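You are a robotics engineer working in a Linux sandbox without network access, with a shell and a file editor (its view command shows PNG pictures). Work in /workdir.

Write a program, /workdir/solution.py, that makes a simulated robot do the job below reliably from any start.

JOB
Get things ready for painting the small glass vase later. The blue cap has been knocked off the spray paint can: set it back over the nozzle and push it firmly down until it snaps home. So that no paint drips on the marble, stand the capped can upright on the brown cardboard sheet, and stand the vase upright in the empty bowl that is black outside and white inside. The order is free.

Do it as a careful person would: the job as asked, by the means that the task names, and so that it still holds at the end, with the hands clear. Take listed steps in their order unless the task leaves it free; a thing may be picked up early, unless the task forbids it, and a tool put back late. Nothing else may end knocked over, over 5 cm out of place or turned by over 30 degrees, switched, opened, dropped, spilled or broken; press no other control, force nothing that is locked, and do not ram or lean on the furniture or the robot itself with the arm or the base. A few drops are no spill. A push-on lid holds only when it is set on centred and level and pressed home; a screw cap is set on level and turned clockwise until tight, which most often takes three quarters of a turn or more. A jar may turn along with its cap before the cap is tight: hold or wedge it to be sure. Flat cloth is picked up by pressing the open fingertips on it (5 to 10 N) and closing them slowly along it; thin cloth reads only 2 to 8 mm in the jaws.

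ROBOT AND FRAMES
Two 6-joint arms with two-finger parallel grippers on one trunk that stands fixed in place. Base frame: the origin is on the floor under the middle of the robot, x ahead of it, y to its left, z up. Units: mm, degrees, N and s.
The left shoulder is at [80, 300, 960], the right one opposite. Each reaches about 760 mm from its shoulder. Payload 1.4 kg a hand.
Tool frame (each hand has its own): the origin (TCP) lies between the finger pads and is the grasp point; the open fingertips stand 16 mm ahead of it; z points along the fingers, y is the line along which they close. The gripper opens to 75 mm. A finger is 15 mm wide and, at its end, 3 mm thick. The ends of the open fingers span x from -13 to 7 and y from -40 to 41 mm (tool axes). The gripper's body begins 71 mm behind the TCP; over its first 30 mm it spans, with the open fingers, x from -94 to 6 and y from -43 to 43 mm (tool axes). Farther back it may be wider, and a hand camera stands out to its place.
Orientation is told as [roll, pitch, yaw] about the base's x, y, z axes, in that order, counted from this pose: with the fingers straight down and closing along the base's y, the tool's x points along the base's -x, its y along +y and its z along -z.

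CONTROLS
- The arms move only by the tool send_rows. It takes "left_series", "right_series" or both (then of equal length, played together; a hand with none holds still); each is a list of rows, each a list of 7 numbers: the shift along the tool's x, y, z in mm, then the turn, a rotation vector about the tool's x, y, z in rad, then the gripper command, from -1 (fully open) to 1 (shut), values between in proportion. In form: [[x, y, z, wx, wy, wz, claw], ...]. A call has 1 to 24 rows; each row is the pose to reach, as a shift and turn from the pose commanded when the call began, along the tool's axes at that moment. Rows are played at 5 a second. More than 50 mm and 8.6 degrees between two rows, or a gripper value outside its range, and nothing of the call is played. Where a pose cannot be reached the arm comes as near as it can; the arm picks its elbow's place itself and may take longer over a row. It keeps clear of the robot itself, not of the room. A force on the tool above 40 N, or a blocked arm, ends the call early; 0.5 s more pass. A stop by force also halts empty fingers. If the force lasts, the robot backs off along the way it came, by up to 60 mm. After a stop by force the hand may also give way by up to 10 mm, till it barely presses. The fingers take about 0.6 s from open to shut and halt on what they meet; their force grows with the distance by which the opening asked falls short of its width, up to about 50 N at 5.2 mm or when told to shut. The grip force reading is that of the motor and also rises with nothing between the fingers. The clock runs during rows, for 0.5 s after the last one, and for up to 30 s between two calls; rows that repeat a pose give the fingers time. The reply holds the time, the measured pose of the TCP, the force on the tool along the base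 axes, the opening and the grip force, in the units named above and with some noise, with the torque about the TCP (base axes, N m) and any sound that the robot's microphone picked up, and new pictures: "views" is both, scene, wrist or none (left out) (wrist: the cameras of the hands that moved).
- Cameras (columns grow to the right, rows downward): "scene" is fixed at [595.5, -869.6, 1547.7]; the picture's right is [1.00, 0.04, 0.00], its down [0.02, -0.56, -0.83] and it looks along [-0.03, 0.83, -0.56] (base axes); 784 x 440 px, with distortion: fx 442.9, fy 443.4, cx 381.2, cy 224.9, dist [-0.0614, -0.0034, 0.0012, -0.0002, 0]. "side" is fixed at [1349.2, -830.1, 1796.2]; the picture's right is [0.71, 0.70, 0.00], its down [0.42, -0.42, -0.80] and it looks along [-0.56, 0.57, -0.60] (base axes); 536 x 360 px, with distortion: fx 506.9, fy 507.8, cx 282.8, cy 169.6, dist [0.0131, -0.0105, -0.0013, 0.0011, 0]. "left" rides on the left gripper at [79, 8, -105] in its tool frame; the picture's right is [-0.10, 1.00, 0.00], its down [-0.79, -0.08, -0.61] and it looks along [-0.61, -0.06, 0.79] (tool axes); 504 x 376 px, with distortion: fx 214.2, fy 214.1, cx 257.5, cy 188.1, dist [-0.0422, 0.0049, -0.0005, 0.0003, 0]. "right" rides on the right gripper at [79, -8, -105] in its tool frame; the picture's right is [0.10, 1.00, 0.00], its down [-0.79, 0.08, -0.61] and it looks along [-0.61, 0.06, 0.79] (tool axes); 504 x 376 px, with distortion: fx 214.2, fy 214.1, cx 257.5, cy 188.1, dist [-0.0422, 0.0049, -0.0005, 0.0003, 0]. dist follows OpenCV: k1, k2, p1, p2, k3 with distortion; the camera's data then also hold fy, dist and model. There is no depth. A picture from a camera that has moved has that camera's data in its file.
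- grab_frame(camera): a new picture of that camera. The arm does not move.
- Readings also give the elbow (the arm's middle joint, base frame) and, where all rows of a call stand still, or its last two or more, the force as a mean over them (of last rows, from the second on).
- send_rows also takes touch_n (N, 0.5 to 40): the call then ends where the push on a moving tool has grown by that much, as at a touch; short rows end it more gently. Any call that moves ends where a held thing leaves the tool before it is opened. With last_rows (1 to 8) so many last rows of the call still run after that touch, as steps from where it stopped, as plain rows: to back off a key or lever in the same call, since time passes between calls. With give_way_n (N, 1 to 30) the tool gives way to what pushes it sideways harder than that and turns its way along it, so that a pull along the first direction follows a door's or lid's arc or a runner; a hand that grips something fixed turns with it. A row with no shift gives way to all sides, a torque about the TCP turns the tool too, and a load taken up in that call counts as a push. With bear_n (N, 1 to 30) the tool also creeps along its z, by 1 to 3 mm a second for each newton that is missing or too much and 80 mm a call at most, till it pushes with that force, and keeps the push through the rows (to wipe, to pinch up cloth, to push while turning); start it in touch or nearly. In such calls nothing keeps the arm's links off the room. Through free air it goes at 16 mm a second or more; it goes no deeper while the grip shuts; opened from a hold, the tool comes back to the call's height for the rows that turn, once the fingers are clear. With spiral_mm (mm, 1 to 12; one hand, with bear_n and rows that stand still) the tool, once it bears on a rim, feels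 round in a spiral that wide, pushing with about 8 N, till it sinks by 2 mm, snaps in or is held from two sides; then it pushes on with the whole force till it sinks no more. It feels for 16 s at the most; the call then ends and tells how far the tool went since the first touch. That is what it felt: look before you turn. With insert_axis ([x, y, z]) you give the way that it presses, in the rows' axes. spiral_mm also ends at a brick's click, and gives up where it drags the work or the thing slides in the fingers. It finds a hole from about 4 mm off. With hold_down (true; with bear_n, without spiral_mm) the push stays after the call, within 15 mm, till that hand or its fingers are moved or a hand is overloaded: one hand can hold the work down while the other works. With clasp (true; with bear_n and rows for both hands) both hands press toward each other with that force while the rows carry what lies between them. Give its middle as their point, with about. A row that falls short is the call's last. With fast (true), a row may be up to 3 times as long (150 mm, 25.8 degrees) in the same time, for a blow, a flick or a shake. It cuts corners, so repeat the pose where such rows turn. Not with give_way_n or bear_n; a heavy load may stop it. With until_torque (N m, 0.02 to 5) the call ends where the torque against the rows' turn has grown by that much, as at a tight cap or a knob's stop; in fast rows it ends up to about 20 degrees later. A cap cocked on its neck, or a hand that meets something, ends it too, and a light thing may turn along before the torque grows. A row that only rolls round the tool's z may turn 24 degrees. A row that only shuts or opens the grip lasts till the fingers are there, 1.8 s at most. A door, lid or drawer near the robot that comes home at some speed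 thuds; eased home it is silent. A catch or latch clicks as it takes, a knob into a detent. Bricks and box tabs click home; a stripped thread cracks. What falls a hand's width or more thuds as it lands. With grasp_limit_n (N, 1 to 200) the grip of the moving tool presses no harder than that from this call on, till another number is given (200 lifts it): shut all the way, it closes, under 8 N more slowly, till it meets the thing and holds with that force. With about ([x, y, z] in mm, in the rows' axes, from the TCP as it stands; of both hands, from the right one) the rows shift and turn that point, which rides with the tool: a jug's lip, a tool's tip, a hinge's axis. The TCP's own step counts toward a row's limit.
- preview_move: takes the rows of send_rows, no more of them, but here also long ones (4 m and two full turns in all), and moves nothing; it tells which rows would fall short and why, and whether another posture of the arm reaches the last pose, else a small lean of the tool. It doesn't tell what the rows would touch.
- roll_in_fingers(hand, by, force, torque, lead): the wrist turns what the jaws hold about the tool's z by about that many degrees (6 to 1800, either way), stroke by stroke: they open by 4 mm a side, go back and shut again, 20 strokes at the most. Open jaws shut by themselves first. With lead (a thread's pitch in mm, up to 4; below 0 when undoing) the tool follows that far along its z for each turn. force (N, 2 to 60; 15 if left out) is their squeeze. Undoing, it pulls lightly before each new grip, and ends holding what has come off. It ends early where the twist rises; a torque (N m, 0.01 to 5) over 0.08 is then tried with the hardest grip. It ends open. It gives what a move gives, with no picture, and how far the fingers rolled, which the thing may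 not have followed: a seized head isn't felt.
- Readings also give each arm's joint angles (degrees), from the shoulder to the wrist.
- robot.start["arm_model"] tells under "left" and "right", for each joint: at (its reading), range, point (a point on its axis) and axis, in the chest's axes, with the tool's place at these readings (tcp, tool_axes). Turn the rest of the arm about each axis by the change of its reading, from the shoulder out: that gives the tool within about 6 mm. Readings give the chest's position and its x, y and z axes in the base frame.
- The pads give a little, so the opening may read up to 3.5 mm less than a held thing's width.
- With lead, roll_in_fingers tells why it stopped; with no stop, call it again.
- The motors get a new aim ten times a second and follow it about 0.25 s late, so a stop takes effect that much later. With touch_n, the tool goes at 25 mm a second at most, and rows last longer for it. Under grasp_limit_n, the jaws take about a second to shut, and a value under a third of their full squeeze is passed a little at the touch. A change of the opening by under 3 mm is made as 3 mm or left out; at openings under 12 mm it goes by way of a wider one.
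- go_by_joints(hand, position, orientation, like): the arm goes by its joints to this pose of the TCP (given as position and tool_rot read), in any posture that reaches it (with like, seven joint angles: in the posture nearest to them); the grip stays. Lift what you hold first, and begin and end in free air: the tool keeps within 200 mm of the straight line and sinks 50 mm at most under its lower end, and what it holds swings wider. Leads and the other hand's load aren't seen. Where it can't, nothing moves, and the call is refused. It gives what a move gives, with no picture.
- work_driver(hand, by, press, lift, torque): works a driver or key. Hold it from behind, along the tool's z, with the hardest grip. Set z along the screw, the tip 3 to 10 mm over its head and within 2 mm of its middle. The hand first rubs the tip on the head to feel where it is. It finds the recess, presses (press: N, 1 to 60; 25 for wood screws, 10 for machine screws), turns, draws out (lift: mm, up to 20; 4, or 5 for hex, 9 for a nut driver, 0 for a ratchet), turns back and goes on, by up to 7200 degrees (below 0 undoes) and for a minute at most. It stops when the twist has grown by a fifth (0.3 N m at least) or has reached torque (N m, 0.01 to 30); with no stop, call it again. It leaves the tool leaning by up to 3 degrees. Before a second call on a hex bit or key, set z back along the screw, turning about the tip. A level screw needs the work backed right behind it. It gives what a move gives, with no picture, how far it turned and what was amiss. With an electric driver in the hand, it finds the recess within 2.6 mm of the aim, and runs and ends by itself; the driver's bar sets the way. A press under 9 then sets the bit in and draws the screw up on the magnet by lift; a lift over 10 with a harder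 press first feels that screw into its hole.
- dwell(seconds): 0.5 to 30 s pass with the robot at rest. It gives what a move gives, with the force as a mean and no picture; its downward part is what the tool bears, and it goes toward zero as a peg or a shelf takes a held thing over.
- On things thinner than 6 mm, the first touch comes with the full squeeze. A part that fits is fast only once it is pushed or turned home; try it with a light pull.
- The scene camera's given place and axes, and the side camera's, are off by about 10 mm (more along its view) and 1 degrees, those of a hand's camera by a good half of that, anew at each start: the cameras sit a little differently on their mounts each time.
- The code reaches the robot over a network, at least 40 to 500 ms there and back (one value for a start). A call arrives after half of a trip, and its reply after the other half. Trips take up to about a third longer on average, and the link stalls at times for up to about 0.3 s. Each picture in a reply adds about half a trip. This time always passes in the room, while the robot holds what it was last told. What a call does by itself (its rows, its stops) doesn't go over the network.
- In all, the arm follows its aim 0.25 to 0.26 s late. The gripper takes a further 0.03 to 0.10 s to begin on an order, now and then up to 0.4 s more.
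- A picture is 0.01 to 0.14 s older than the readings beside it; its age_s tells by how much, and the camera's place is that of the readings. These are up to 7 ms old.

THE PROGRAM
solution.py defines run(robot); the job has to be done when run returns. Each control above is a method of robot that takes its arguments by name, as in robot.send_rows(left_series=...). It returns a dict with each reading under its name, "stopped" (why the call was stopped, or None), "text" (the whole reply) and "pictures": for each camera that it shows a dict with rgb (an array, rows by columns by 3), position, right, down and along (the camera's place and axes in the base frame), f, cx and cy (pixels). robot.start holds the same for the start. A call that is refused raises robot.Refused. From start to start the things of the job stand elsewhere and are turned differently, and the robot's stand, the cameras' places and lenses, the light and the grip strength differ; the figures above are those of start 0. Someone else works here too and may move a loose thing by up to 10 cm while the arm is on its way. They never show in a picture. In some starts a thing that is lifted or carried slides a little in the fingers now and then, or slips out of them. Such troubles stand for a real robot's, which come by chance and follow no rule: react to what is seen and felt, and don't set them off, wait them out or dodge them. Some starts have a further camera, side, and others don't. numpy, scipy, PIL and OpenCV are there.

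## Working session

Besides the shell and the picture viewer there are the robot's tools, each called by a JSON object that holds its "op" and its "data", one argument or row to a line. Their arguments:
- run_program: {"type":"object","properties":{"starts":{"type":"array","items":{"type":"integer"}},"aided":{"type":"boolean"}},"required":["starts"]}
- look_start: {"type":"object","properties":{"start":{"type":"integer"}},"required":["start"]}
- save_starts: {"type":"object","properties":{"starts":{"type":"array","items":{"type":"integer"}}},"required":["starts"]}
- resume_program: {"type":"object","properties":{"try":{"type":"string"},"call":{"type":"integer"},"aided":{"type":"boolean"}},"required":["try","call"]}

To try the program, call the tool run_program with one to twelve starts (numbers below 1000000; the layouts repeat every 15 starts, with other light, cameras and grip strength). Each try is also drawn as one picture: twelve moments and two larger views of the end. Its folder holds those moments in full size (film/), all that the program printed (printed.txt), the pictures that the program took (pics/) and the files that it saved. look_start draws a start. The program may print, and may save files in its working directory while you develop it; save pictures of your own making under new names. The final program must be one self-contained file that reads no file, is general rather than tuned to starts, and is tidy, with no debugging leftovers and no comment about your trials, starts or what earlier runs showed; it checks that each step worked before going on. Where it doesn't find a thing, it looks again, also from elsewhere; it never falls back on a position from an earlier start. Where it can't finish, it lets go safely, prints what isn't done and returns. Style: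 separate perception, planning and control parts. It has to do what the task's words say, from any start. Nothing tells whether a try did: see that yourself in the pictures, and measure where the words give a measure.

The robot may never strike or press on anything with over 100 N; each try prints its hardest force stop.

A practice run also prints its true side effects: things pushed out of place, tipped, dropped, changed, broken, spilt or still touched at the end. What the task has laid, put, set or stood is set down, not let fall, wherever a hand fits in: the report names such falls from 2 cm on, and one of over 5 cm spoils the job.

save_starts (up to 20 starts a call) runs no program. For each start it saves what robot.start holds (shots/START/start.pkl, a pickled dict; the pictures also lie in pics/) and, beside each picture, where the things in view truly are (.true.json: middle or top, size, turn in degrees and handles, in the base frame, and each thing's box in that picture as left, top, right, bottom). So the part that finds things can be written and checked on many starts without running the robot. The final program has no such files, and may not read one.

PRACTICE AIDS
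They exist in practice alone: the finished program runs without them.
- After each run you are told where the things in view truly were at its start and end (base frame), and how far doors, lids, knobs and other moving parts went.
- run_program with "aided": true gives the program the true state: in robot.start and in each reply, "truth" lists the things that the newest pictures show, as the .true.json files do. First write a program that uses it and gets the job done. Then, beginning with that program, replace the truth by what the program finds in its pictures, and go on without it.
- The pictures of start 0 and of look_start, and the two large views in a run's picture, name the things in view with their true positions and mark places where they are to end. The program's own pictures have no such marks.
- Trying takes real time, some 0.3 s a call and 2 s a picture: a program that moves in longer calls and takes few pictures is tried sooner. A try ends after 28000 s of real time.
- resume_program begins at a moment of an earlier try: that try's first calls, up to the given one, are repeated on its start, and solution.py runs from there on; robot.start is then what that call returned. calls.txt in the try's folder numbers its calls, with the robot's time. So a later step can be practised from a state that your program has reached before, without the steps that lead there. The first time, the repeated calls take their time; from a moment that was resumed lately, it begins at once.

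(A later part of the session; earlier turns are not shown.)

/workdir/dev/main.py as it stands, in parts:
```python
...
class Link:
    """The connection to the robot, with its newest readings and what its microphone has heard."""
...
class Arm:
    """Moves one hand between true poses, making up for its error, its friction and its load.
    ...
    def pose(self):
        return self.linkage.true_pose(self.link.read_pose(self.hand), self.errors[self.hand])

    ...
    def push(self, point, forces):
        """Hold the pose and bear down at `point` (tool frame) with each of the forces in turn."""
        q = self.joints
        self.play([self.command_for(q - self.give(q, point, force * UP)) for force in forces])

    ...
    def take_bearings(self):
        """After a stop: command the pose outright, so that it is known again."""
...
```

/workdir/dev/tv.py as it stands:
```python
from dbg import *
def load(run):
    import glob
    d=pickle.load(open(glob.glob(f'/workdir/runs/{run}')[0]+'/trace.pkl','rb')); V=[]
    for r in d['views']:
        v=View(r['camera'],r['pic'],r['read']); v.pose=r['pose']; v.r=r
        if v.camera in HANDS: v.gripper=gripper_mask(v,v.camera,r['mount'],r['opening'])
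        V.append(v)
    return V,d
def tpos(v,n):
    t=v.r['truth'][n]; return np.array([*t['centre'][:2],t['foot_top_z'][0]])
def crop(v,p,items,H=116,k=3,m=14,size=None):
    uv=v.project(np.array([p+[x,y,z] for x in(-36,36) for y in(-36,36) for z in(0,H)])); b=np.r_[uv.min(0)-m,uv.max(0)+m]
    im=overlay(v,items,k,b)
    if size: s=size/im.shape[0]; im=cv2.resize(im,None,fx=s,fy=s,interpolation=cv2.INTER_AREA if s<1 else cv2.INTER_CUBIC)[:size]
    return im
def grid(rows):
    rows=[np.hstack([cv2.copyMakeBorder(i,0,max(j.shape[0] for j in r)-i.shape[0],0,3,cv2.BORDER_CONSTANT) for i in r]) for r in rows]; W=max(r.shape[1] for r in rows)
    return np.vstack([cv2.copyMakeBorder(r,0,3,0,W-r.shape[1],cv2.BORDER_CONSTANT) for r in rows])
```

```bash
cd /workdir/dev; cat tr.sh; cat b4.py; sh tr.sh 031 33 | cut -c1-220 | head -120
```

```text
#!/bin/sh
# usage: tr.sh run start [from] [to]
sed 's/np.float64//g; s/array//g; s/  */ /g' /workdir/runs/$1_start$2/trace.txt | grep -v '^ holds' | cut -c1-150 | sed -n "${3:-1},${4:-400}p"
from tv import *
run,a,b=sys.argv[1],int(sys.argv[2]),int(sys.argv[3]); h=sys.argv[4] if len(sys.argv)>4 else 'left'; name=sys.argv[5] if len(sys.argv)>5 else 'bud vase'
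d=pickle.load(open(f'/workdir/runs/{run}/trace.pkl','rb'))
for i,c in list(enumerate(d['calls'],1))[a-1:b]:
    r=c[2]
    if 'time' in r: print(i,c[0][:5],len(c[1].get(h+'_series',[])),r['time'],np.round(r[h+'_position']).astype(int),np.round(r[h+'_tool_rot']).astype(int),np.round(r[h+'_joint angles']).astype(int)[[0,1,3,4,5,6]],'o',r[h+'_opening'],r[h+'_grip_force'],(r['stopped'] or '')[:18],[(np.array(t['centre']).astype(int).tolist(),t['tilt']) for t in r.get('truth',[]) if t['name']==name])
 survey [call 0 t 0 cpu 1]
 cal 907.4 {'left': ([ 0.1, -0.9, 1.3, -2.1, 0.3, 5.1, -5.5, 2.9, 1.7]), 'right': ([-0.3, -0.5, 0.9, 1.9, -0.8, 1. , 9.2, -5.9, 1. ])} [('can', ([ 620
 search sheet [ 697.8 -404.2 907.9] T 702,-400,910 /0 
 search vase [560. 99. 907.4] T 564,101,910 /0 rival 0.47 [560. 99. 907.4]
 bring_can_in_reach [call 32 t 42.4 cpu 79]
 move can [ 619.5 -370. 911.4] [call 32 t 42.4 cpu 79]
 fetch can [ 619.5 -370. 911.4] [call 32 t 42.4 cpu 79]
 fetch right can right p70 a13 r0 [call 32 t 42.4 cpu 79]
 v8 ri sight can 0.97 [ 622.2 -177. 907.4] T 624,-171,910 /0 
 v9 ri sight can 0.96 [ 623.1 -177.3 907.8] T 624,-171,910 /0 
 v10 ri sight can 0.94 [ 623.3 -177.8 908.8] T 624,-171,910 /0 
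 v11 ri sight can 0.92 [ 623.6 -178.6 909.1] T 624,-171,910 /0 
 v12 ri sight can 0.78 [ 623.8 -179.2 909.9] T 624,-171,910 /0 
 lifted w 4.0 fr [1.5 5.5 5. 4.5 0.9 1.3]
 v13 in_hand can sup 0.71 [ 621.8 -179.8 931.3] lean [1.2 0.5] [-0.3 -0.5 0.2] o 65.5 T 623,-171,928 /1
 carry_to right [ 619.5 -370. 911.4] [call 52 t 98.1 cpu 80]
 >> 53 101.1 ['stopped in row 5 (right hand): the held thing left the tool; the commanded pose is now the measured one']
PRINT Setback: stopped in row 5 (right hand): the held thing left the tool; the commanded pose is now the measured one
 released can: T 623,-194,910 /4; cap: T 620,-70,910 /0; vase: T 564,101,910 /0;
 bring_can_in_reach [call 59 t 112.6 cpu 80]
 search can [ 618.3 -190.4 907.8] T 622,-187,910 /0 
 put_cap_on [call 81 t 137.9 cpu 82]
 fetch cap [ 618.3 -190.4 1063.3] [call 81 t 137.9 cpu 82]
 fetch right cap right p58 a10 r0 [call 81 t 137.9 cpu 83]
 v22 ri sight cap 1.00 [618.8 -74.9 907.9] T 620,-70,910 /0 
 v23 ri sight cap 1.00 [620.1 -77.9 909. ] T 620,-70,910 /0 
 v24 ri sight cap 1.00 [620. -77.9 909.7] T 620,-70,910 /0 
 v25 ri sight cap 1.00 [620. -78.1 910.6] T 620,-70,910 /0 
 v26 ri sight cap 0.99 [620.8 -78.8 911.4] T 620,-70,910 /0 
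 lifted w 0.1 fr [1.5 6.1 5.8 4.5 1.2 2.2]
 v27 in_hand cap sup 0.95 [620. -77.3 934.4] lean [ 1.1 -0.2] [-0.4 -0.2 0.1] o 60.2 T 620,-70,931 /1
 route cap [626. -76. 967.] [ 626. -76. 1148.] [ 586. -140. 1148.] [ 545. -204. 1148.] [ 545. -204. 1148.]
 >> 102 170.5 ['stopped in row 7 (right hand): the held thing left the tool; the commanded pose is now the measured one']
PRINT Setback: stopped in row 7 (right hand): the held thing left the tool; the commanded pose is now the measured one
 released can: T 622,-187,910 /0; cap: T 786,-229,909 /4; vase: T 564,101,910 /0;
 bring_can_in_reach [call 108 t 182.8 cpu 84]
 search cap [ 781.3 -232. 904.5] T 786,-229,909 /4 
 move can [ 619.5 -370. 911.4] [call 130 t 208.0 cpu 85]
 fetch can [ 619.5 -370. 911.4] [call 130 t 208.0 cpu 85]
 fetch right can right p70 a11 r0 [call 130 t 208.0 cpu 85]
 v36 ri sight can 0.98 [ 620.5 -192.6 907.5] T 622,-187,910 /0 
 v37 ri sight can 0.98 [ 620.8 -193.2 908. ] T 622,-187,910 /0 
 v38 ri sight can 0.93 [ 621.7 -193.9 908.7] T 622,-187,910 /0 
 v39 ri sight can 0.95 [ 622.1 -194.7 908.9] T 622,-187,910 /0 
 v40 ri sight can 0.79 [ 622. -195.3 909.8] T 622,-187,910 /0 
 lifted w 4.0 fr [1.5 6. 5.7 4.3 1. 2.3]
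 v41 in_hand can sup 0.73 [ 621.5 -195.2 932.4] lean [0.7 0.3] [-0.1 -0.2 0.1] o 65.5 T 622,-187,929 /1
 carry_to right [ 619.5 -370. 911.4] [call 150 t 235.2 cpu 86]
 v42 in_hand can sup 0.83 [ 618.8 -370.3 939.8] lean [-0.1 0. ] [-0.2 0.1 -0.1] o 65.5 T 620,-363,938 /0
 set_down right 25 [call 154 t 241.6 cpu 86]
 push 1.5 [-0.4 0.7 -2.3]
 push 0.0 [ 0. -0.8 0.9]
 released can: T 621,-363,913 /0; cap: T 786,-229,909 /4; vase: T 564,101,910 /0;
 v43 ri sight can 0.88 [ 620.2 -367.7 911.8] T 621,-363,913 /0 
 put_cap_on [call 163 t 256.5 cpu 86]
 fetch cap [ 620.2 -367.7 1067.3] [call 163 t 256.5 cpu 86]
PRINT Setback: no hand can take the cap from where it stands to its place
 bring_can_in_reach [call 163 t 256.5 cpu 87]
 put_cap_on [call 163 t 256.5 cpu 87]
 fetch cap [ 620.2 -367.7 1067.3] [call 163 t 256.5 cpu 87]
PRINT Setback: no hand can take the cap from where it stands to its place
 can_is_on_sheet [call 163 t 256.5 cpu 87]
 glance sheet can [call 163 t 256.5 cpu 87]
 v44 ri sight sheet 0.88 [ 699.9 -402.5 904.8] T 702,-400,910 /0 
 v44 ri sight can 0.97 [ 617.6 -366. 910.7] T 621,-363,913 /0 
 stand_can_on_sheet [call 167 t 261.6 cpu 88]
 move can [ 699.9 -402.5 908.3] [call 167 t 261.6 cpu 88]
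 fetch can [ 699.9 -402.5 908.3] [call 167 t 261.6 cpu 88]
 fetch right can right p70 a-7 r0 [call 167 t 261.6 cpu 88]
 v45 ri sight can 0.97 [ 619. -366.9 910.5] T 621,-363,913 /0 
 v46 ri sight can 0.97 [ 619.2 -367. 911.1] T 621,-363,913 /0 
 v47 ri sight can 0.91 [ 619.8 -368.6 911.9] T 621,-363,913 /0 
 v48 ri sight can 0.90 [ 619.8 -369.7 911.8] T 621,-363,913 /0 
 v49 ri sight can 0.92 [ 619.6 -370.4 912.8] T 621,-363,913 /0 
 lifted w 4.0 fr [1.6 6.4 5.3 5.5 1.2 1.9]
 v50 in_hand can sup 0.81 [ 620. -370.8 936.6] lean [0.5 0.3] [-0.2 -0.6 0.2] o 65.5 T 622,-363,934 /1
 carry_to right [ 699.9 -402.5 908.3] [call 187 t 286.6 cpu 89]
 v51 in_hand can sup 0.86 [ 699.9 -402.9 936.5] lean [ 0. -0.] [-0.2 0.1 -0.1] o 65.5 T 701,-395,933 /0
 set_down right 25 [call 193 t 293.9 cpu 89]
 push 1.5 [-0.5 -0.5 -2. ]
 push 0.0 [0.3 1.2 0.4]
 released can: T 705,-396,913 /0; cap: T 786,-229,909 /4; vase: T 564,101,910 /0;
 v52 ri sight can 0.88 [ 703.4 -400.2 913.4] T 705,-396,913 /0 
 can_is_on_sheet [call 202 t 309.5 cpu 89]
 glance sheet can [call 202 t 309.5 cpu 89]
 v53 ri sight sheet 0.88 [ 700.2 -402.5 905.1] T 702,-400,910 /0 
 v53 ri sight can 0.96 [ 700.4 -397.7 910.3] T 705,-396,913 /0 
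 vase_is_in_bowl [call 206 t 313.8 cpu 90]
 glance bowl [call 206 t 313.8 cpu 90]
 v54 le sight bowl 0.91 [719.8 55.1 906.1] T 723,60,910 /0 
 stand_vase_in_bowl [call 210 t 319.6 cpu 90]
 fetch vase [719.8 55.1 914.1] [call 210 t 319.6 cpu 90]
 fetch left vase left p82 a-22 r0 [call 210 t 319.6 cpu 90]
 v55 le sight vase 0.54 [568.5 98.6 905.8] T 564,101,910 /0 rival 0.51 [567. 100. 907.4]
 v56 le sight vase 0.53 [568.9 99.5 907.4] T 564,101,910 /0 rival 0.48 [570.5 98.6 905.8]
 v57 le sight vase 0.50 [566.5 100.6 909. ] T 564,101,910 /0 rival 0.44 [569.9 99.5 907.4]
 v58 le sight vase 0.65 [564.1 101.7 910.6] T 564,101,910 /0 rival 0.52 [562.5 102.6 909. ]
 v59 le sight vase 0.58 [564.1 101.7 912.2] T 564,101,910 /0 rival 0.57 [564.1 101.7 910.6]
 lifted w 1.5 fr [1.2 5.8 7.2 3.5 1.5 1.2]
 v60 in_hand vase sup 0.61 [566.9 101.5 944.2] lean [-0.9 0.2] [0. 0. 0.] o 38.1 T 566,101,941 /1
 v61 in_hand vase sup 0.61 [604.8 99. 995.6] lean [-1.3 0.3] [0. 0. 0.] o 38.1 T 602,96,992 /1
 v61 le sight bowl 0.00 None T 723,60,910 /0 
 v62 in_hand vase sup 0.60 [701.9 61.6 997.9] lean [-1.5 0.5] [0. 0. 0.] o 38.1 T 698,60,992 /1
 v62 le sight bowl 0.00 None T 723,60,910 /0 
 confirm bowl <main.Hand object at [call 240 t 372.1 cpu 107]
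 v63 sc sight bowl 0.86 [717.9 56.9 907.2] T 723,60,910 /0 
 set_down left [call 245 t 381.4 cpu 107]
 push 1.5 [ 0. 0.2 -0.7]
 push 0.0 [0.5 0.4 0.9]
 released can: T 705,-396,913 /0; cap: T 786,-229,909 /4; vase: T 717,53,918 /0;
 vase_is_in_bowl [call 253 t 398.7 cpu 107]
 glance bowl [call 253 t 398.7 cpu 107]
 v64 le sight bowl 0.99 [719.2 54.9 906.5] T 723,60,910 /0 
 vase_in_bowl True rival 0.48 [711.2 49.9 914.5] T 717,53,918 /0
 can_is_on_sheet [call 259 t 404.1 cpu 109]
 glance sheet can [call 259 t 404.1 cpu 109]
 v67 ri sight sheet 0.88 [ 700.2 -402.6 904.8] T 702,-400,910 /0 
 v67 ri sight can 0.97 [ 700.9 -397.9 909.8] T 705,-396,913 /0 
 vase_is_in_bowl [call 263 t 410.8 cpu 109]
 glance bowl [call 263 t 410.8 cpu 109]
```

```bash
cd /workdir/dev; python3 b4.py 031_start33 98 110 right lid; echo; sh tr.sh 031 27 | grep -n -i -A6 -B3 'left the tool' | head -40; ls /workdir/runs/031_start33 /workdir/runs/031_start33/film; grep -l "left the tool" /workdir/runs/*/trace.txt
```

```text
98 send_ 8 163.7 [624 -67 951] [ -1 -60  12] [ 26  38  79   3 103   7] o 60.2 4.9  [([620, -70, 933], 0)]
99 send_ 5 165.5 [624 -66 974] [ -2 -60  12] [ 26  37  75   9 103   7] o 60.2 4.5  [([620, -70, 955], 1)]
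100 dwell 0 166.7 [624 -66 974] [ -2 -60  12] [ 26  37  75   9 103   7] o 60.2 4.4  [([620, -70, 955], 1)]
102 send_ 10 170.5 [ 624  -68 1104] [ -2 -60  12] [ 26  44  32  45 103   7] o 30.4 0.1 stopped in row 7 ( [([786, -229, 935], 4)]
103 dwell 0 172.2 [ 624  -68 1106] [ -2 -60  12] [ 26  44  32  45 103   7] o 0.9 0.0  [([786, -229, 935], 4)]
104 go_by 0 173.2 [ 624  -68 1102] [ -2 -59  12] [ 26  44  32  45 103   7] o 0.9 0.1  [([786, -229, 935], 4)]
105 send_ 8 175.9 [ 624  -68 1103] [ -2 -59  12] [ 26  44  32  45 103   7] o 74.6 0.1  [([786, -229, 935], 4)]
106 send_ 8 178.3 [ 541  -83 1111] [ -2 -59  13] [ 28  19  70  34 106   8] o 74.6 0.0  [([786, -229, 935], 4)]
107 send_ 9 180.9 [ 334 -174 1179] [ -2 -53  24] [ 26 -19  86  60  93   1] o 74.6 0.1  []
108 send_ 6 182.8 [ 360 -295 1177] [ -2 -52   2] [  2 -19  86  60  92   0] o 74.6 0.2  []
109 send_ 0 184.6 [ 360 -295 1177] [ -2 -52   2] [  2 -19  86  60  92   0] o 74.6 0.0  []
110 dwell 0 185.8 [ 360 -295 1177] [ -2 -52   2] [  2 -19  86  60  92   0] o 74.6 0.1  []

28- v18 ri sight cap 0.98 [481.8 -21.8 911.6] T 470,-20,910 /0 
29- v19 ri sight cap 1.00 [481.6 -21.1 911.7] T 470,-20,910 /0 
30- v20 ri sight cap 1.00 [482.2 -22. 911.7] T 470,-20,910 /0 
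31: >> 86 153.1 ['stopped in row 5 (right hand): the held thing left the tool; the commanded pose is now the measured one']
32:PRINT Setback: stopped in row 5 (right hand): the held thing left the tool; the commanded pose is now the measured one
33- released can: T 543,-341,913 /0; cap: T 461,-29,910 /0; vase: T 437,223,910 /0;
34- bring_can_in_reach [call 92 t 165.8 cpu 61]
35- search cap [466.1 -29.9 910.9] T 461,-29,910 /0 
36- put_cap_on [call 114 t 191.8 cpu 63]
37- fetch cap [ 551. -345.4 1069.2] [call 114 t 191.8 cpu 63]
38- fetch right cap right p50 a34 r0 [call 114 t 191.8 cpu 63]
/workdir/runs/031_start33:
calls.txt
film
film.png
pics
printed.txt
solution.py
trace.pkl
trace.txt

/workdir/runs/031_start33/film:
00_0s.png
01_24s.png
02_43s.png
03_87s.png
04_113s.png
05_138s.png
06_173s.png
07_208s.png
08_263s.png
09_310s.png
10_375s.png
11_417s.png
/workdir/runs/016_start1/trace.txt
/workdir/runs/019_start1/trace.txt
/workdir/runs/019_start5/trace.txt
/workdir/runs/024_start22/trace.txt
/workdir/runs/028_start4/trace.txt
/workdir/runs/029_start10/trace.txt
/workdir/runs/029_start2/trace.txt
/workdir/runs/030_start12/trace.txt
/workdir/runs/030_start2/trace.txt
/workdir/runs/030_start7/trace.txt
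/workdir/runs/031_start27/trace.txt
/workdir/runs/031_start33/trace.txt
/workdir/runs/031_start35/trace.txt
```

View /workdir/runs/031_start33/film/06_173s.png

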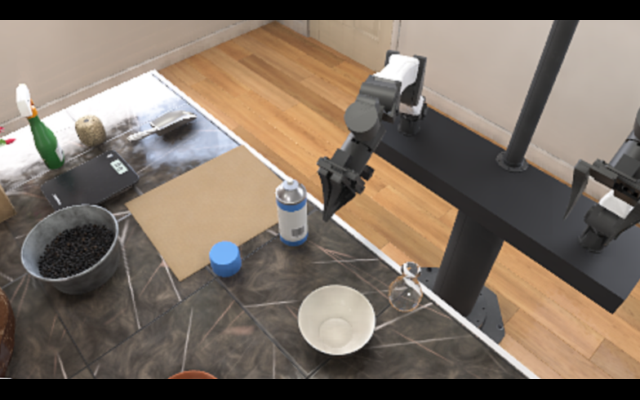

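```bash
cd /workdir/dev; python3 - <<'E'
import pickle
d=pickle.load(open('/workdir/runs/031_start33/trace.pkl','rb'))
for i in (99,101,102,103):
    c=d['calls'][i]; print(i+1,c[0]); print(c[2]['text'][:900]); print([t for t in c[2].get('truth',[]) if t['name']=='lid'])
E
cat /workdir/runs/031_start33/printed.txt | tail -20
```

```text
100 dwell
time: 166.7
left_position: [360.8, 300.5, 1165.2]
left_tool_rot: [5.7, -47.7, -7.5]
left_contact_force: [0.5, 0.1, 2.1]
left_mean force: [1.12, 0.09, 1.2]
left_moment: [0.01, 0.06, -0.01]
left_opening: 75.0
left_grip_force: 0.2
left_joint angles: [1.0, -16.4, 0.0, 85.0, 63.4, 90.8, -4.4]
left_elbow: [5.1, 301.0, 1213.1]
right_position: [624.3, -66.1, 974.0]
right_tool_rot: [-1.6, -60.0, 12.0]
right_contact_force: [-0.1, 0.0, -2.6]
right_mean force: [0.06, -0.14, -2.45]
right_moment: [0.06, -0.09, 0.0]
right_opening: 60.2
right_grip_force: 4.4
right_joint angles: [25.6, 37.2, 0.0, 75.0, 8.8, 103.3, 7.0]
right_elbow: [222.1, -221.9, 1169.9]
chest position: [-0.1, -0.0, 959.9]
chest axes: [[1.0, 0.0, 0.0], [0.0, 1.0, 0.0], [0.0, 0.0, 1.0]]
[{'name': 'lid', 'centre': [620.0, -70.0, 955.0], 'size': [68.0, 68.0, 46.0], 'yaw': -90.0, 'tilt': 1, 'foot_top_z': [931.0, 978.0]}]
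102 send_rows
time: 170.5
left_position: [360.8, 300.4, 1165.1]
left_tool_rot: [5.6, -47.7, -7.6]
left_contact_force: [-0.2, -0.4, -0.4]
left_moment: [-0.02, 0.0, -0.02]
left_opening: 75.0
left_grip_force: 0.1
left_joint angles: [1.0, -16.4, 0.0, 85.0, 63.4, 90.8, -4.4]
left_elbow: [5.1, 301.0, 1213.1]
right_position: [623.5, -68.2, 1104.2]
right_tool_rot: [-1.8, -59.6, 12.1]
right_contact_force: [4.7, 2.7, 1.6]
right_moment: [-0.11, 0.02, -0.01]
right_opening: 30.4
right_grip_force: 0.1
right_joint angles: [25.5, 44.3, 0.0, 32.1, 44.9, 103.4, 6.9]
right_elbow: [245.0, -212.0, 1149.1]
right joints allow a turn about the tool's z of: [110.0, -120.0]
chest position: [-0.1, -0.0, 959.9]
chest axes: [[1.0, 0.0, 0.0], [0.0, 1.0, 0.0], [0.0, 0.0, 1.0]]
stopped in row 7 (right hand): the held thing left the tool; the commanded pose is now the measured one
[{'name': 'lid', 'centre': [786.0, -229.0, 935.0], 'size': [68.0, 68.0, 46.0], 'yaw': -107.0, 'tilt': 4, 'foot_top_z': [909.0, 961.0]}]
103 dwell
time: 172.2
left_position: [360.8, 300.5, 1165.1]
left_tool_rot: [5.6, -47.7, -7.5]
left_contact_force: [1.1, 0.2, 0.7]
left_mean force: [0.12, 0.23, 0.11]
left_moment: [-0.01, 0.01, 0.0]
left_opening: 75.0
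left_grip_force: 0.0
left_joint angles: [1.0, -16.4, 0.0, 85.0, 63.4, 90.8, -4.4]
left_elbow: [5.1, 301.0, 1213.1]
right_position: [623.5, -67.9, 1105.9]
right_tool_rot: [-1.8, -59.8, 12.1]
right_contact_force: [3.6, 2.6, 4.5]
right_mean force: [-0.76, -0.34, -0.58]
right_moment: [-0.04, 0.1, -0.02]
right_opening: 0.9
right_grip_force: 0.0
right_joint angles: [25.5, 44.5, 0.0, 31.5, 45.1, 103.4, 6.9]
right_elbow: [245.1, -212.0, 1147.9]
chest position: [-0.1, -0.0, 959.9]
chest axes: [[1.0, 0.0, 0.0], [0.0, 1.0, 0.0], [0.0, 0.0, 1.0]]
[{'name': 'lid', 'centre': [786.0, -229.0, 935.0], 'size': [68.0, 68.0, 46.0], 'yaw': -107.0, 'tilt': 4, 'foot_top_z': [909.0, 961.0]}]
104 go_by_joints
time: 173.2
left_position: [360.8, 300.5, 1165.1]
left_tool_rot: [5.6, -47.7, -7.5]
left_contact_force: [1.0, 0.1, 0.3]
left_moment: [-0.01, 0.0, -0.02]
left_opening: 75.0
left_grip_force: 0.0
left_joint angles: [1.0, -16.4, 0.0, 85.0, 63.4, 90.8, -4.4]
left_elbow: [5.1, 301.0, 1213.1]
right_position: [623.6, -67.9, 1102.4]
right_tool_rot: [-2.0, -59.4, 12.3]
right_contact_force: [5.1, 3.4, 3.2]
right_moment: [-0.01, 0.07, -0.04]
right_opening: 0.9
right_grip_force: 0.1
right_joint angles: [25.5, 44.5, 0.0, 32.1, 44.9, 103.4, 6.9]
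right_elbow: [245.1, -212.0, 1147.9]
chest position: [-0.1, -0.0, 959.9]
chest axes: [[1.0, 0.0, 0.0], [0.0, 1.0, 0.0], [0.0, 0.0, 1.0]]
[{'name': 'lid', 'centre': [786.0, -229.0, 935.0], 'size': [68.0, 68.0, 46.0], 'yaw': -107.0, 'tilt': 4, 'foot_top_z': [909.0, 961.0]}]
>> 53 ['stopped in row 5 (right hand): the held thing left the tool; the commanded pose is now the measured one']
Setback: stopped in row 5 (right hand): the held thing left the tool; the commanded pose is now the measured one
>> 102 ['stopped in row 7 (right hand): the held thing left the tool; the commanded pose is now the measured one']
Setback: stopped in row 7 (right hand): the held thing left the tool; the commanded pose is now the measured one
Setback: no hand can take the cap from where it stands to its place
Setback: no hand can take the cap from where it stands to its place
Not done: the cap is not snapped onto the can
```

```bash
cd /workdir/dev; cat > sl.py <<'E'
import pickle,glob,sys,numpy as np
for f in sorted(glob.glob('/workdir/runs/*/trace.pkl')):
    run=f.split('/')[3]
    if len(sys.argv)>1 and run[:3] not in sys.argv[1:]: continue
    if 'left the tool' not in open(f.replace('pkl','txt')).read(): continue
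    C=pickle.load(open(f,'rb'))['calls']
    for i,c in enumerate(C):
        r=c[2]
        if 'left the tool' in (r.get('stopped') or ''):
            h='left' if 'left hand' in r['stopped'] else 'right'
            prev=[x[2] for x in C[:i] if 'time' in x[2]][-1]
            p=np.array(prev[h+'_position'])
            ts=[t for t in prev.get('truth',[]) if t['name'] in('lid','bud vase','spray paint can')]
            if not ts: print(run,i+1,'?'); continue
            t0=min(ts,key=lambda t:np.linalg.norm(np.array(t['centre'])-p))
            aft=[[(np.array(t['centre']).astype(int).tolist(),t['tilt']) for t in x[2].get('truth',[]) if t['name']==t0['name']] for x in C[i:i+6] if 'time' in x[2]]
            print(run,i+1,t0['name'],'tcp',p.round().astype(int),'->',np.round(r[h+'_position']).astype(int),'rot',np.round(r[h+'_tool_rot']).astype(int),'o',prev[h+'_opening'],r[h+'_opening'],'\n    was',np.array(t0['centre']).astype(int),t0['tilt'],'then',[a[0] for a in aft if a][:5:2])
E
python3 sl.py
```

```text
016_start1 367 bud vase tcp [ 498   74 1030] -> [ 500   73 1093] rot [  3 -77 -54] o 37.7 7.0 
    was [488  81 998] 0 then [([487, 79, 968], 0), ([487, 79, 968], 0), ([487, 79, 968], 0)]
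016_start1 550 bud vase tcp [ 491   61 1028] -> [ 494   60 1094] rot [  3 -76 -53] o 37.2 5.2 
    was [482  69 998] 1 then [([553, -59, 940], 100), ([561, -102, 940], 100), ([561, -102, 940], 100)]
019_start1 217 bud vase tcp [ 493   71 1036] -> [ 582   90 1094] rot [  0 -76 -21] o 37.7 23.1 
    was [ 486   72 1003] 1 then [([673, 191, 940], 100), ([665, 208, 940], 100), ([665, 208, 940], 100)]
019_start1 219 lid tcp [ 582   90 1093] -> [ 582   90 1093] rot [  0 -76 -21] o 0.0 0.0 
    was [570 -20 933] 0 then [([570, -20, 933], 0), ([570, -20, 933], 0), ([570, -20, 933], 0)]
019_start5 211 bud vase tcp [ 523  190 1032] -> [ 524  191 1093] rot [ -6 -67  -9] o 37.7 14.8 
    was [516 191 997] 1 then [([599, 298, 940], 100), ([591, 320, 940], 100), ([591, 320, 940], 100)]
024_start22 96 lid tcp [ 522 -306 1129] -> [ 553 -306 1127] rot [  4 -50  -6] o 62.7 42.4 
    was [ 510 -305 1144] 0 then []
024_start22 236 bud vase tcp [551 223 993] -> [ 555  222 1038] rot [  2 -70 -12] o 37.2 20.2 
    was [534 221 968] 1 then [([543, 221, 968], 0), ([543, 221, 968], 0), ([543, 221, 968], 0)]
024_start22 292 bud vase tcp [ 560  220 1027] -> [ 600  256 1079] rot [  1 -69  -7] o 37.2 13.8 
    was [ 544  221 1003] 1 then [([647, 168, 940], 100), ([647, 168, 940], 100), ([647, 168, 940], 100)]
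028_start4 128 bud vase tcp [ 625   66 1051] -> [ 627   65 1165] rot [ -6 -72 -16] o 37.4 9.6 
    was [622  71 995] 0 then [([717, -9, 940], 100), ([717, -9, 940], 100), ([717, -9, 940], 100)]
029_start10 187 bud vase tcp [502  64 988] -> [ 511   76 1053] rot [-26 -67  90] o 37.8 8.4 
    was [499  97 953] 75 then [([511, 97, 968], 0), ([511, 96, 968], 0), ([511, 96, 968], 0)]
029_start2 126 bud vase tcp [608 326 935] -> [609 325 963] rot [ -8 -29  51] o 39.7 11.0 
    was [590 277 939] 100 then [([594, 277, 939], 100), ([594, 277, 939], 100), ([594, 277, 939], 100)]
029_start2 185 bud vase tcp [575 300 982] -> [561 271 983] rot [  0 -25  48] o 36.7 5.6 
    was [552 251 956] 70 then [([564, 232, 940], 100), ([564, 232, 940], 100), ([564, 232, 940], 100)]
029_start2 250 bud vase tcp [572 282 963] -> [570 263 974] rot [ -5 -25  60] o 36.4 23.4 
    was [561 229 947] 83 then [([568, 208, 944], 91), ([569, 215, 940], 100), ([569, 215, 940], 100)]
029_start2 321 bud vase tcp [566 207 980] -> [565 207 971] rot [  5 -27 -78] o 36.9 6.0 
    was [564 149 957] 69 then [([556, 154, 940], 100), ([556, 154, 940], 100), ([556, 154, 940], 100)]
029_start2 551 bud vase tcp [523  97 997] -> [ 531   92 1065] rot [  8 -67 -56] o 38.9 26.2 
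    was [553  62 963] 54 then [([508, 96, 968], 0), ([508, 96, 968], 0), ([508, 96, 968], 0)]
030_start12 194 bud vase tcp [554 369 982] -> [556 367 996] rot [ -6 -24  73] o 39.2 13.7 
    was [561 345 966] 41 then [([605, 435, 940], 100), ([605, 435, 940], 100), ([605, 435, 940], 100)]
030_start12 368 bud vase tcp [ 538  312 1021] -> [ 540  313 1026] rot [  0 -27  48] o 37.8 21.8 
    was [520 315 965] 43 then [([582, 343, 940], 100), ([582, 343, 940], 100), ([582, 343, 940], 100)]
030_start2 158 bud vase tcp [ 582  317 1004] -> [ 579  292 1033] rot [-21 -11 100] o 37.4 36.5 
    was [579 272 963] 54 then [([567, 340, 941], 100), ([557, 347, 940], 100), ([557, 347, 940], 100)]
030_start2 243 bud vase tcp [ 567  375 1029] -> [ 573  344 1054] rot [-23 -18  98] o 38.5 24.8 
    was [568 358 971] 20 then [([569, 380, 968], 0), ([569, 380, 968], 0), ([569, 380, 968], 0)]
030_start7 205 bud vase tcp [ 548  444 1017] -> [ 552  414 1028] rot [-11 -31  83] o 39.0 37.5 
    was [534 415 968] 36 then [([537, 400, 971], 19), ([538, 401, 971], 19), ([528, 310, 996], 20)]
031_start27 86 lid tcp [476 -12 951] -> [476 -13 978] rot [ -1 -52  35] o 60.0 45.5 
    was [470 -19 933] 0 then [([462, -22, 933], 0), ([461, -30, 933], 0), ([461, -29, 933], 0)]
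031_start33 53 spray paint can tcp [ 624 -171 1059] -> [ 631 -234 1110] rot [ -4 -80  10] o 65.5 24.3 
    was [ 623 -171 1017] 1 then [([624, -208, 1004], 13), ([624, -210, 1004], 14), ([622, -187, 999], 0)]
031_start33 102 lid tcp [624 -66 974] -> [ 624  -68 1104] rot [ -2 -60  12] o 60.2 30.4 
    was [620 -70 955] 1 then [([786, -229, 935], 4), ([786, -229, 935], 4), ([786, -229, 935], 4)]
031_start35 54 spray paint can tcp [ 511 -114 1023] -> [ 519 -111 1090] rot [ -9 -75  32] o 65.3 55.4 
    was [ 505 -114  999] 0 then [([504, -117, 999], 0), ([504, -116, 999], 0), ([504, -117, 998], 0)]
```

```bash
cd /workdir/dev; sh tr.sh 024 22 | grep -n -i -A14 -B4 'left the tool' | head -70; tail -1 /workdir/runs/024_start22/trace.txt; python3 b4.py 024_start22 94 102 right lid
```

```text
31- lifted w 0.1 fr [0.8 7.5 5. 5.6 0.9 1.8]
32- v21 in_hand cap sup 0.95 [637.6 21.5 938. ] lean [-0.3 -0.4] [1.1 0.7 0.5] o 62.7 T 620,30,933 /0
33- v22 in_hand cap sup 0.88 [ 516.7 -314. 1120.9] lean [-0.2 -0.1] [-0.2 -0.1 0.1] o 62.7 T 510,-305,1120 /0
34- v22 ri sight can 0.96 [ 595.1 -316.1 914.1] T 588,-306,913 /0 
35: >> 96 176.8 ['heard: thud', 'stopped in row 5 (right hand): the held thing left the tool; the commanded pose is now the measured one']
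36:PRINT Setback: stopped in row 5 (right hand): the held thing left the tool; the commanded pose is now the measured one
37- released can: T 588,-306,913 /0; cap: T 510,-305,1120 /0; vase: T 534,220,910 /0;
38- bring_can_in_reach [call 101 t 186.9 cpu 53]
39- search cap [ 597.4 -314.7 919.9] T 510,-305,1120 /0 
40-PRINT Setback: there is no place in reach to cap the can
41- bring_can_in_reach [call 123 t 215.1 cpu 54]
42-PRINT Setback: there is no place in reach to cap the can
43- bring_can_in_reach [call 123 t 215.1 cpu 54]
44-PRINT Setback: there is no place in reach to cap the can
45- bring_can_in_reach [call 123 t 215.1 cpu 54]
46-PRINT Setback: there is no place in reach to cap the can
47- bring_can_in_reach [call 123 t 215.1 cpu 54]
48-PRINT Setback: there is no place in reach to cap the can
49- bring_can_in_reach [call 123 t 215.1 cpu 55]
50-PRINT Setback: there is no place in reach to cap the can
--
109- v52 le sight vase 0.58 [544.2 216.4 911.5] T 534,220,910 /0 rival 0.58 [546.8 215.5]
110- v53 le sight vase 0.61 [547. 216.9 911.5] T 534,220,910 /0 rival 0.61 [547.2 216.4]
111- v54 le sight vase 0.62 [544.4 217.4 913.1] T 534,220,910 /0 rival 0.58 [543. 217.9]
112- v55 le sight vase 0.63 [544.4 217.4 913.1] T 534,220,910 /0 rival 0.66 [542.4 218.4]
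113: >> 236 385.4 ['stopped in row 5 (left hand): the held thing left the tool; the commanded pose is now the measured one']
114:PRINT Setback: stopped in row 5 (left hand): the held thing left the tool; the commanded pose is now the measured one
115- released can: T 705,-314,913 /0; cap: T 510,-305,1120 /0; vase: T 543,221,910 /0;
116- vase_is_in_bowl [call 242 t 397.4 cpu 66]
117- glance bowl [call 242 t 397.4 cpu 66]
118- v56 le sight bowl 0.93 [719.4 251.8 910. ] T 711,260,910 /0 
119- vase_in_bowl False rival 0.03 [737.4 246.8] T 543,221,910 /0
120- stand_vase_in_bowl [call 248 t 401.4 cpu 66]
121- fetch vase [719.4 251.8 918. ] [call 248 t 401.4 cpu 66]
122- search vase [550. 215. 909.9] T 543,221,910 /0 rival 0.56 [550. 215.]
123- fetch left vase left p70 a-10 [call 270 t 431.1 cpu 80]
124- v67 le sight vase 0.56 [553. 216.4 909.9] T 543,221,910 /0 rival 0.56 [553. 217.]
125- v68 le sight vase 0.59 [555.4 214.9 909.9] T 543,221,910 /0 rival 0.59 [555. 215.4]
126- v69 le sight vase 0.59 [553. 216.4 911.5] T 543,221,910 /0 rival 0.56 [554.4 215.9]
127- v70 le sight vase 0.60 [553.2 217.4 913.1] T 543,221,910 /0 rival 0.55 [552. 217.4]
128- v71 le sight vase 0.67 [550.6 218. 913.1] T 543,221,910 /0 rival 0.69 [551.2 217.4]
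129- lifted w 1.5 fr [1.8 6.6 7. 4.1 1.5 1.3]
130- v72 in_hand vase sup 0.65 None None o 37.2 T 544,221,944 /1
131: >> 292 486.7 ['stopped in row 5 (left hand): the held thing left the tool; the commanded pose is now the measured one']
132:PRINT Setback: stopped in row 5 (left hand): the held thing left the tool; the commanded pose is now the measured one
133- released can: T 705,-314,913 /0; cap: T 510,-305,1120 /0; vase: T 647,168,888 /100;
134- vase_is_in_bowl [call 298 t 498.7 cpu 89]
135- glance bowl [call 298 t 498.7 cpu 89]
136- v73 le sight bowl 1.00 [717.3 253.2 910.1] T 711,260,910 /0 
137- vase_in_bowl False rival 0.03 [699.3 249.2] T 647,168,888 /100
138- stand_vase_in_bowl [call 304 t 503.2 cpu 89]
139- fetch vase [717.3 253.2 918.1] [call 304 t 503.2 cpu 89]
140- search vase [640. 177. 909.9] T 647,168,888 /100 rival 0.26 [640. 177.]
141- fetch left vase left p66 a-12 [call 326 t 532.5 cpu 105]
142- v84 le sight vase 0.35 [645.6 177.7 911.5] T 647,168,888 /100 rival 0.35 [650. 177.]
143- v85 le sight vase 0.31 [651.3 178.4 909.9] T 647,168,888 /100 rival 0.33 [541.6 307.7]
144- v86 le sight vase 0.28 None T 647,168,888 /100 rival 0.28 [656.3 179.4]
145-PRINT Setback: the vase is not where it was
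146- released can: T 705,-314,913 /0; cap: T 510,-305,1120 /0; vase: T 647,168,888 /100;
END can: T 705,-314,913 /0; cap: T 510,-305,1120 /0; bowl: T 711,260,910 /0; vase: T 647,168,888 /100; sheet: T 713,-317,910 /0; cpu 211
94 dwell 0 173.7 [ 522 -306 1129] [  4 -51  -6] [-1 11 70 48 90  3] o 62.7 3.2  [([510, -305, 1144], 0)]
96 send_ 5 176.8 [ 553 -306 1127] [  4 -50  -6] [-1 20 60 51 90  3] o 42.4 0.0 stopped in row 5 ( []
97 dwell 0 178.6 [ 553 -306 1127] [  4 -50  -6] [-1 20 60 51 90  3] o 15.4 0.0  []
98 go_by 0 179.7 [ 553 -306 1126] [  4 -50  -6] [-1 20 60 51 90  3] o 0.0 46.0  []
99 send_ 8 182.6 [ 553 -306 1126] [  4 -50  -6] [-1 20 60 51 90  3] o 75.0 0.0  []
100 send_ 8 185.1 [ 468 -305 1138] [  4 -50  -6] [-1  0 80 49 90  3] o 75.0 0.0  []
101 send_ 5 186.9 [ 358 -297 1149] [  3 -44  -4] [  0 -15  86  65  89   3] o 75.0 0.0  []
102 send_ 0 188.8 [ 358 -297 1149] [  3 -44  -4] [  0 -15  86  65  89   3] o 75.0 0.0  []
```

View /workdir/runs/024_start22/film.png

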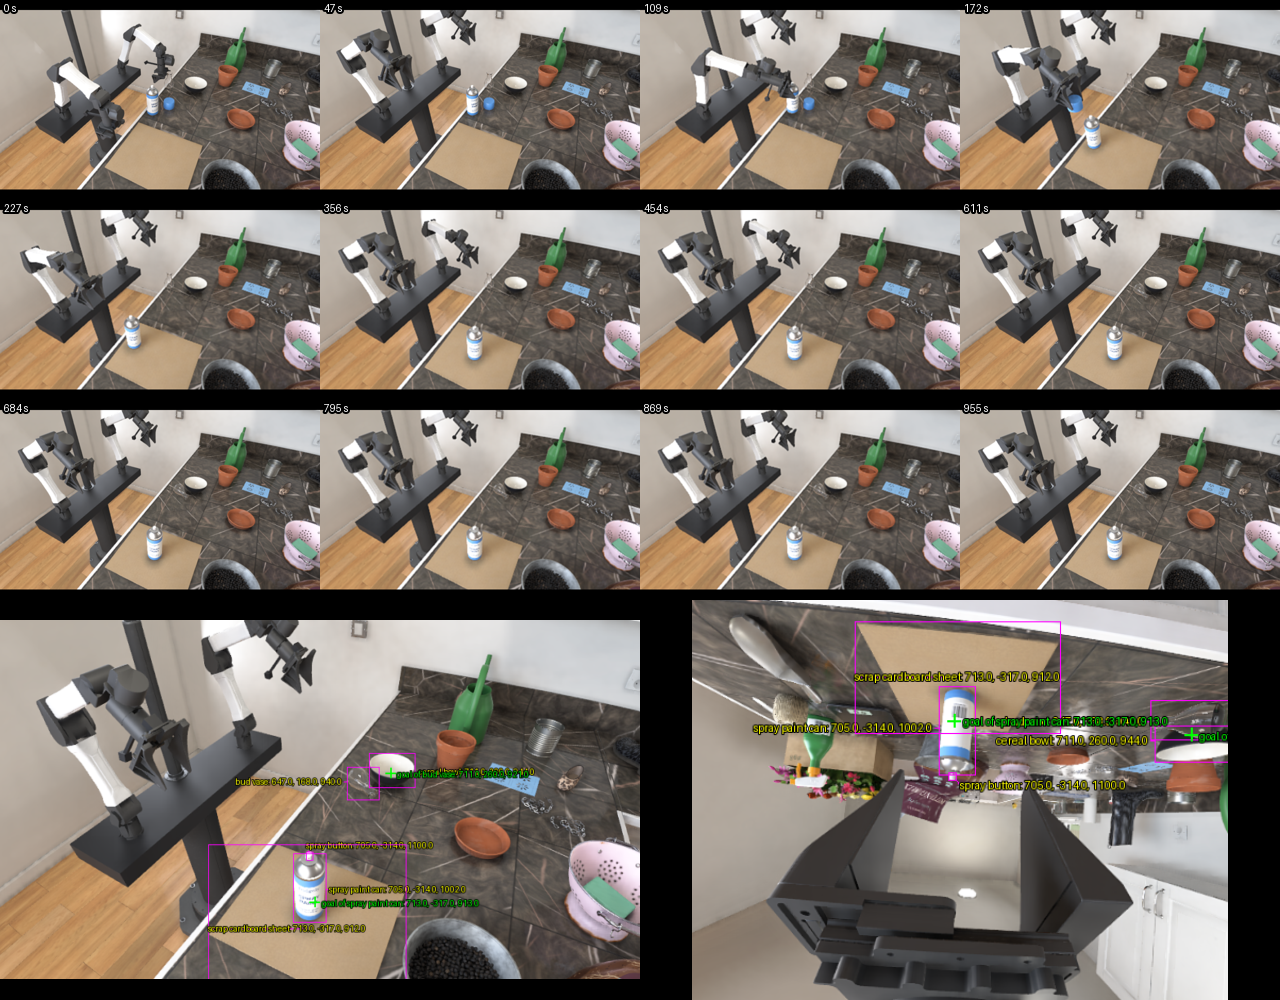

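```bash
cd /workdir/runs; for f in 02[0-9]_*/trace.txt 031_*/trace.txt; do p=$(grep -E "push (2[0-9]|3[0-9]|40)|blocked|snap" $f | grep -v PRINT | sed -E 's/.*push ([0-9]+).*/\1/; s/.*blocked.*/BLK/; s/.*heard.*snap.*/S/' | tr '\n' ' '); [ -n "$p" ] && echo -n "${f%%/*}: $p| "; done | sed 's/_start/:/g' | fold -w 200; echo; cd ../dev; python3 - <<'E'
import pickle,numpy as np
d=pickle.load(open('/workdir/runs/031_start37/trace.pkl','rb'))
for i,c in enumerate(d['calls'],1):
    r=c[2]
    if 'blocked' in r['text']:
        for j in (i-2,i-1,i):
            c=d['calls'][j]; r=c[2]
            s=np.array(c[1].get('right_series',[[0]*7]))
            print(j+1,c[0],np.round(np.linalg.norm(s[:,:3],axis=1)),np.round(np.degrees(np.linalg.norm(s[:,3:6],axis=1)).max()),r['right_position'],r['right_contact_force'],r['right_joint angles'],[l for l in r['text'].split('\n') if l.startswith(('stop','heard'))])
E
```

```text
024:15: S 24 | 024:16: 24 S 28 | 024:17: S 24 | 024:18: S 24 | 024:19: S 24 | 024:20: S 24 | 024:21: S 24 | 024:23: S 24 | 024:24: S 24 | 024:25: S 24 | 024:26: S 24 | 031:27: S 24 | 031:28: S 24 | 03
1:29: S 24 | 031:30: S 24 | 031:31: 24 S 28 | 031:32: S 24 | 031:34: 24 S 28 | 031:35: S 24 | 031:36: 24 S 28 | 031:37: 24 BLK | 031:38: 24 S 28 | 
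126 send_rows [ 23.  46.  67.  88. 109. 129. 148. 167. 185. 202. 202. 202. 202. 202.
 184. 165. 145. 124. 102.  80.  57.  34.  10.] 44.0 [593.2, -316.1, 1108.7] [-3.8, 0.3, -3.1] [-2.2, 21.7, 0.0, 65.0, 37.3, 89.5, 3.5] []
127 send_rows [ 18.  44.  69.  93. 117. 140. 162. 183. 203. 222. 222. 222. 222. 222.
 202. 180. 157. 134. 109.  83.  56.  29.   3.] 50.0 [598.5, -317.6, 1112.2] [-3.8, 0.6, -2.0] [-2.2, 21.9, 0.0, 65.0, 35.6, 89.8, 3.6] ['heard: snap', 'stops so far: 1', 'stopped in row 14 (right hand): the arm was blocked (hand on something outside); the commanded pose is now the measured one']
128 go_by_joints [0.] 0.0 [598.1, -317.2, 1113.0] [-1.0, 0.2, -0.6] [-2.2, 21.7, 0.0, 65.0, 35.7, 89.7, 3.7] ['stops so far: 1']
```

```bash
cd /workdir/dev; cat > z1.py <<'E'
import sys; sys.path.insert(0,'/workdir/dev')
import main as M, numpy as np
def run(robot):
    link=M.Link(robot); arm=M.Arm(link,'right',{'right':np.zeros(9)})
    arm.adrift=True; arm.take_bearings()
    for hold,force in ((2,28),(2,32),(2,36),(2,40),(1,36),(4,28),(4,32)):
        try:
            arm.push(M.FINGERTIP,force*np.r_[np.linspace(0.1,1,10),[1]*hold,np.linspace(0.9,0.04,9)])
            print(hold,force,'ok',link.heard,arm.pose.p.round(1))
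        except M.Setback as e:
            print(hold,force,e,link.heard,arm.pose.p.round(1)); arm.take_bearings()
E
cp z1.py ../solution.py; sed -n 124,128p ../runs/031_start37/calls.txt | cut -c1-120
```

```text
124 189.0 s send_rows
125 190.5 s send_rows
126 195.7 s send_rows
127 199.1 s send_rows
128 200.0 s go_by_joints
```

{"op": "resume_program", "data": {
  "try": "031_start37",
  "call": 126,
  "aided": true
}}

```text
start 37: the program ran to its end; ended at 232 s after 8 calls; force stops 0; side effects: none; picture: runs/032_start37/film.png
truly, at the start (base frame, mm): spray paint can middle [558.0, -64.0, 998.0], turned 59.0 degrees; spray card top [713.0, -317.0, 913.0], turned -178.0 degrees; bud vase middle [534.0, 220.0, 968.0], turned -135.0 degrees; cereal bowl middle [711.0, 260.0, 944.0], turned 36.0 degrees; scrap cardboard sheet middle [713.0, -317.0, 912.0], turned -178.0 degrees; spray button middle [558.0, -64.0, 1096.0], slid to -0.0 (shut 0.0, open 3.0); lid middle [620.0, 30.0, 933.0], turned -90.0 degrees; potting scoop middle [650.0, -650.0, 931.0], turned 0.0 degrees; top tool unit drawer middle [749.0, -517.0, 771.0], slid to 0.0 (shut 0.0, open 475.0)
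truly, at the end (base frame, mm): spray paint can middle [594.0, -316.0, 1002.0], turned 32.0 degrees; spray card top [713.0, -317.0, 913.0], turned -178.0 degrees; bud vase middle [534.0, 220.0, 968.0], turned -135.0 degrees; cereal bowl middle [711.0, 260.0, 944.0], turned 36.0 degrees; spray button middle [593.0, -316.0, 1100.0], slid to -0.0 (shut 0.0, open 3.0); lid middle [623.0, -324.0, 1097.0], turned -126.0 degrees; scrap cardboard sheet middle [713.0, -317.0, 912.0], turned -178.0 degrees; potting scoop middle [650.0, -650.0, 931.0], turned 0.0 degrees; top tool unit drawer middle [749.0, -517.0, 771.0], slid to 0.0 (shut 0.0, open 475.0); kitchen scale tare button middle [824.0, -635.0, 929.0], slid to -0.0 (shut 0.0, open 2.0)
truly, parts that move: spray button slides from 0 (shut) to 3 (open) mm: -0 at the start, -0 to -0 on the way, -0 at the end; top tool unit drawer slides from 0 (shut) to 475 (open) mm: 0 at the start, 0 to 0 on the way, 0 at the end; kitchen scale tare button slides from 0 (shut) to 2 (open) mm: -0 at the start, -0 to -0 on the way, -0 at the end
2 28 ok [] [ 591.3 -316.3 1092.5]
2 32 ok [] [ 584.7 -315.4 1071.4]
2 36 ok [] [ 578.2 -315.2 1050.9]
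2 40 ok [] [ 571.2 -315.3 1031.7]
1 36 ok [] [ 564.6 -314.9 1009.1]
4 28 ok [] [ 559.9 -315.3  993.6]
4 32 ok [] [ 552.6 -314.1  976.7]
```

```bash
cd /workdir/dev; sed -i 's/    arm.adrift=True; arm.take_bearings()/    arm.claw=0.5; arm.adrift=True; arm.take_bearings()/' z1.py; cp z1.py ../solution.py
```

```text
(no output)
```

{"op": "resume_program", "data": {
  "try": "031_start37",
  "call": 126,
  "aided": true
}}

```text
start 37: the program ran to its end; ended at 224 s after 14 calls; force stops 0; side effects: none; picture: runs/033_start37/film.png
truly, at the start (base frame, mm): spray paint can middle [558.0, -64.0, 998.0], turned 59.0 degrees; spray card top [713.0, -317.0, 913.0], turned -178.0 degrees; bud vase middle [534.0, 220.0, 968.0], turned -135.0 degrees; cereal bowl middle [711.0, 260.0, 944.0], turned 36.0 degrees; scrap cardboard sheet middle [713.0, -317.0, 912.0], turned -178.0 degrees; spray button middle [558.0, -64.0, 1096.0], slid to -0.0 (shut 0.0, open 3.0); lid middle [620.0, 30.0, 933.0], turned -90.0 degrees; potting scoop middle [650.0, -650.0, 931.0], turned 0.0 degrees; top tool unit drawer middle [749.0, -517.0, 771.0], slid to 0.0 (shut 0.0, open 475.0)
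truly, at the end (base frame, mm): spray paint can middle [590.0, -316.0, 1002.0], turned 32.0 degrees; spray card top [713.0, -317.0, 913.0], turned -178.0 degrees; bud vase middle [534.0, 220.0, 968.0], turned -135.0 degrees; cereal bowl middle [711.0, 260.0, 944.0], turned 36.0 degrees; lid middle [590.0, -316.0, 1092.0], turned -123.0 degrees; scrap cardboard sheet middle [713.0, -317.0, 912.0], turned -178.0 degrees; potting scoop middle [650.0, -650.0, 931.0], turned 0.0 degrees; kitchen scale tare button middle [824.0, -635.0, 929.0], slid to -0.0 (shut 0.0, open 2.0); top tool unit drawer middle [749.0, -517.0, 771.0], slid to 0.0 (shut 0.0, open 475.0); kitchen scale middle [910.0, -580.0, 919.0], turned -90.0 degrees; soil tub middle [1030.0, -350.0, 957.0], turned -90.0 degrees
truly, parts that move: spray button slides from 0 (shut) to 3 (open) mm: -0 at the start, -0 to -0 on the way, -0 at the end; top tool unit drawer slides from 0 (shut) to 475 (open) mm: 0 at the start, 0 to 0 on the way, 0 at the end; kitchen scale tare button slides from 0 (shut) to 2 (open) mm: -0 at the start, -0 to -0 on the way, -0 at the end
2 28 ok ['heard: snap'] [ 596.7 -317.2 1108.8]
2 32 stopped in row 12 (right hand): the arm was blocked (hand on something outside); the commanded pose is now the measured one ['heard: snap'] [ 609.1 -318.3 1118.3]
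2 36 stopped in row 11 (right hand): the arm was blocked (hand on something outside); the commanded pose is now the measured one ['heard: snap'] [ 612.1 -318.3 1113.5]
2 40 stopped in row 10 (right hand): the arm was blocked (hand on something outside); the commanded pose is now the measured one ['heard: snap'] [ 617.1 -320.5 1114.6]
1 36 stopped in row 11 (right hand): the arm was blocked (hand on something outside); the commanded pose is now the measured one ['heard: snap'] [ 621.2 -319.4 1112. ]
4 28 stopped in row 13 (right hand): the arm was blocked (hand on something outside); the commanded pose is now the measured one ['heard: snap'] [ 628.3 -318.9 1108.4]
4 32 stopped in row 11 (right hand): the arm was blocked (hand on something outside); the commanded pose is now the measured one ['heard: snap'] [ 634.6 -319.  1104.7]
```

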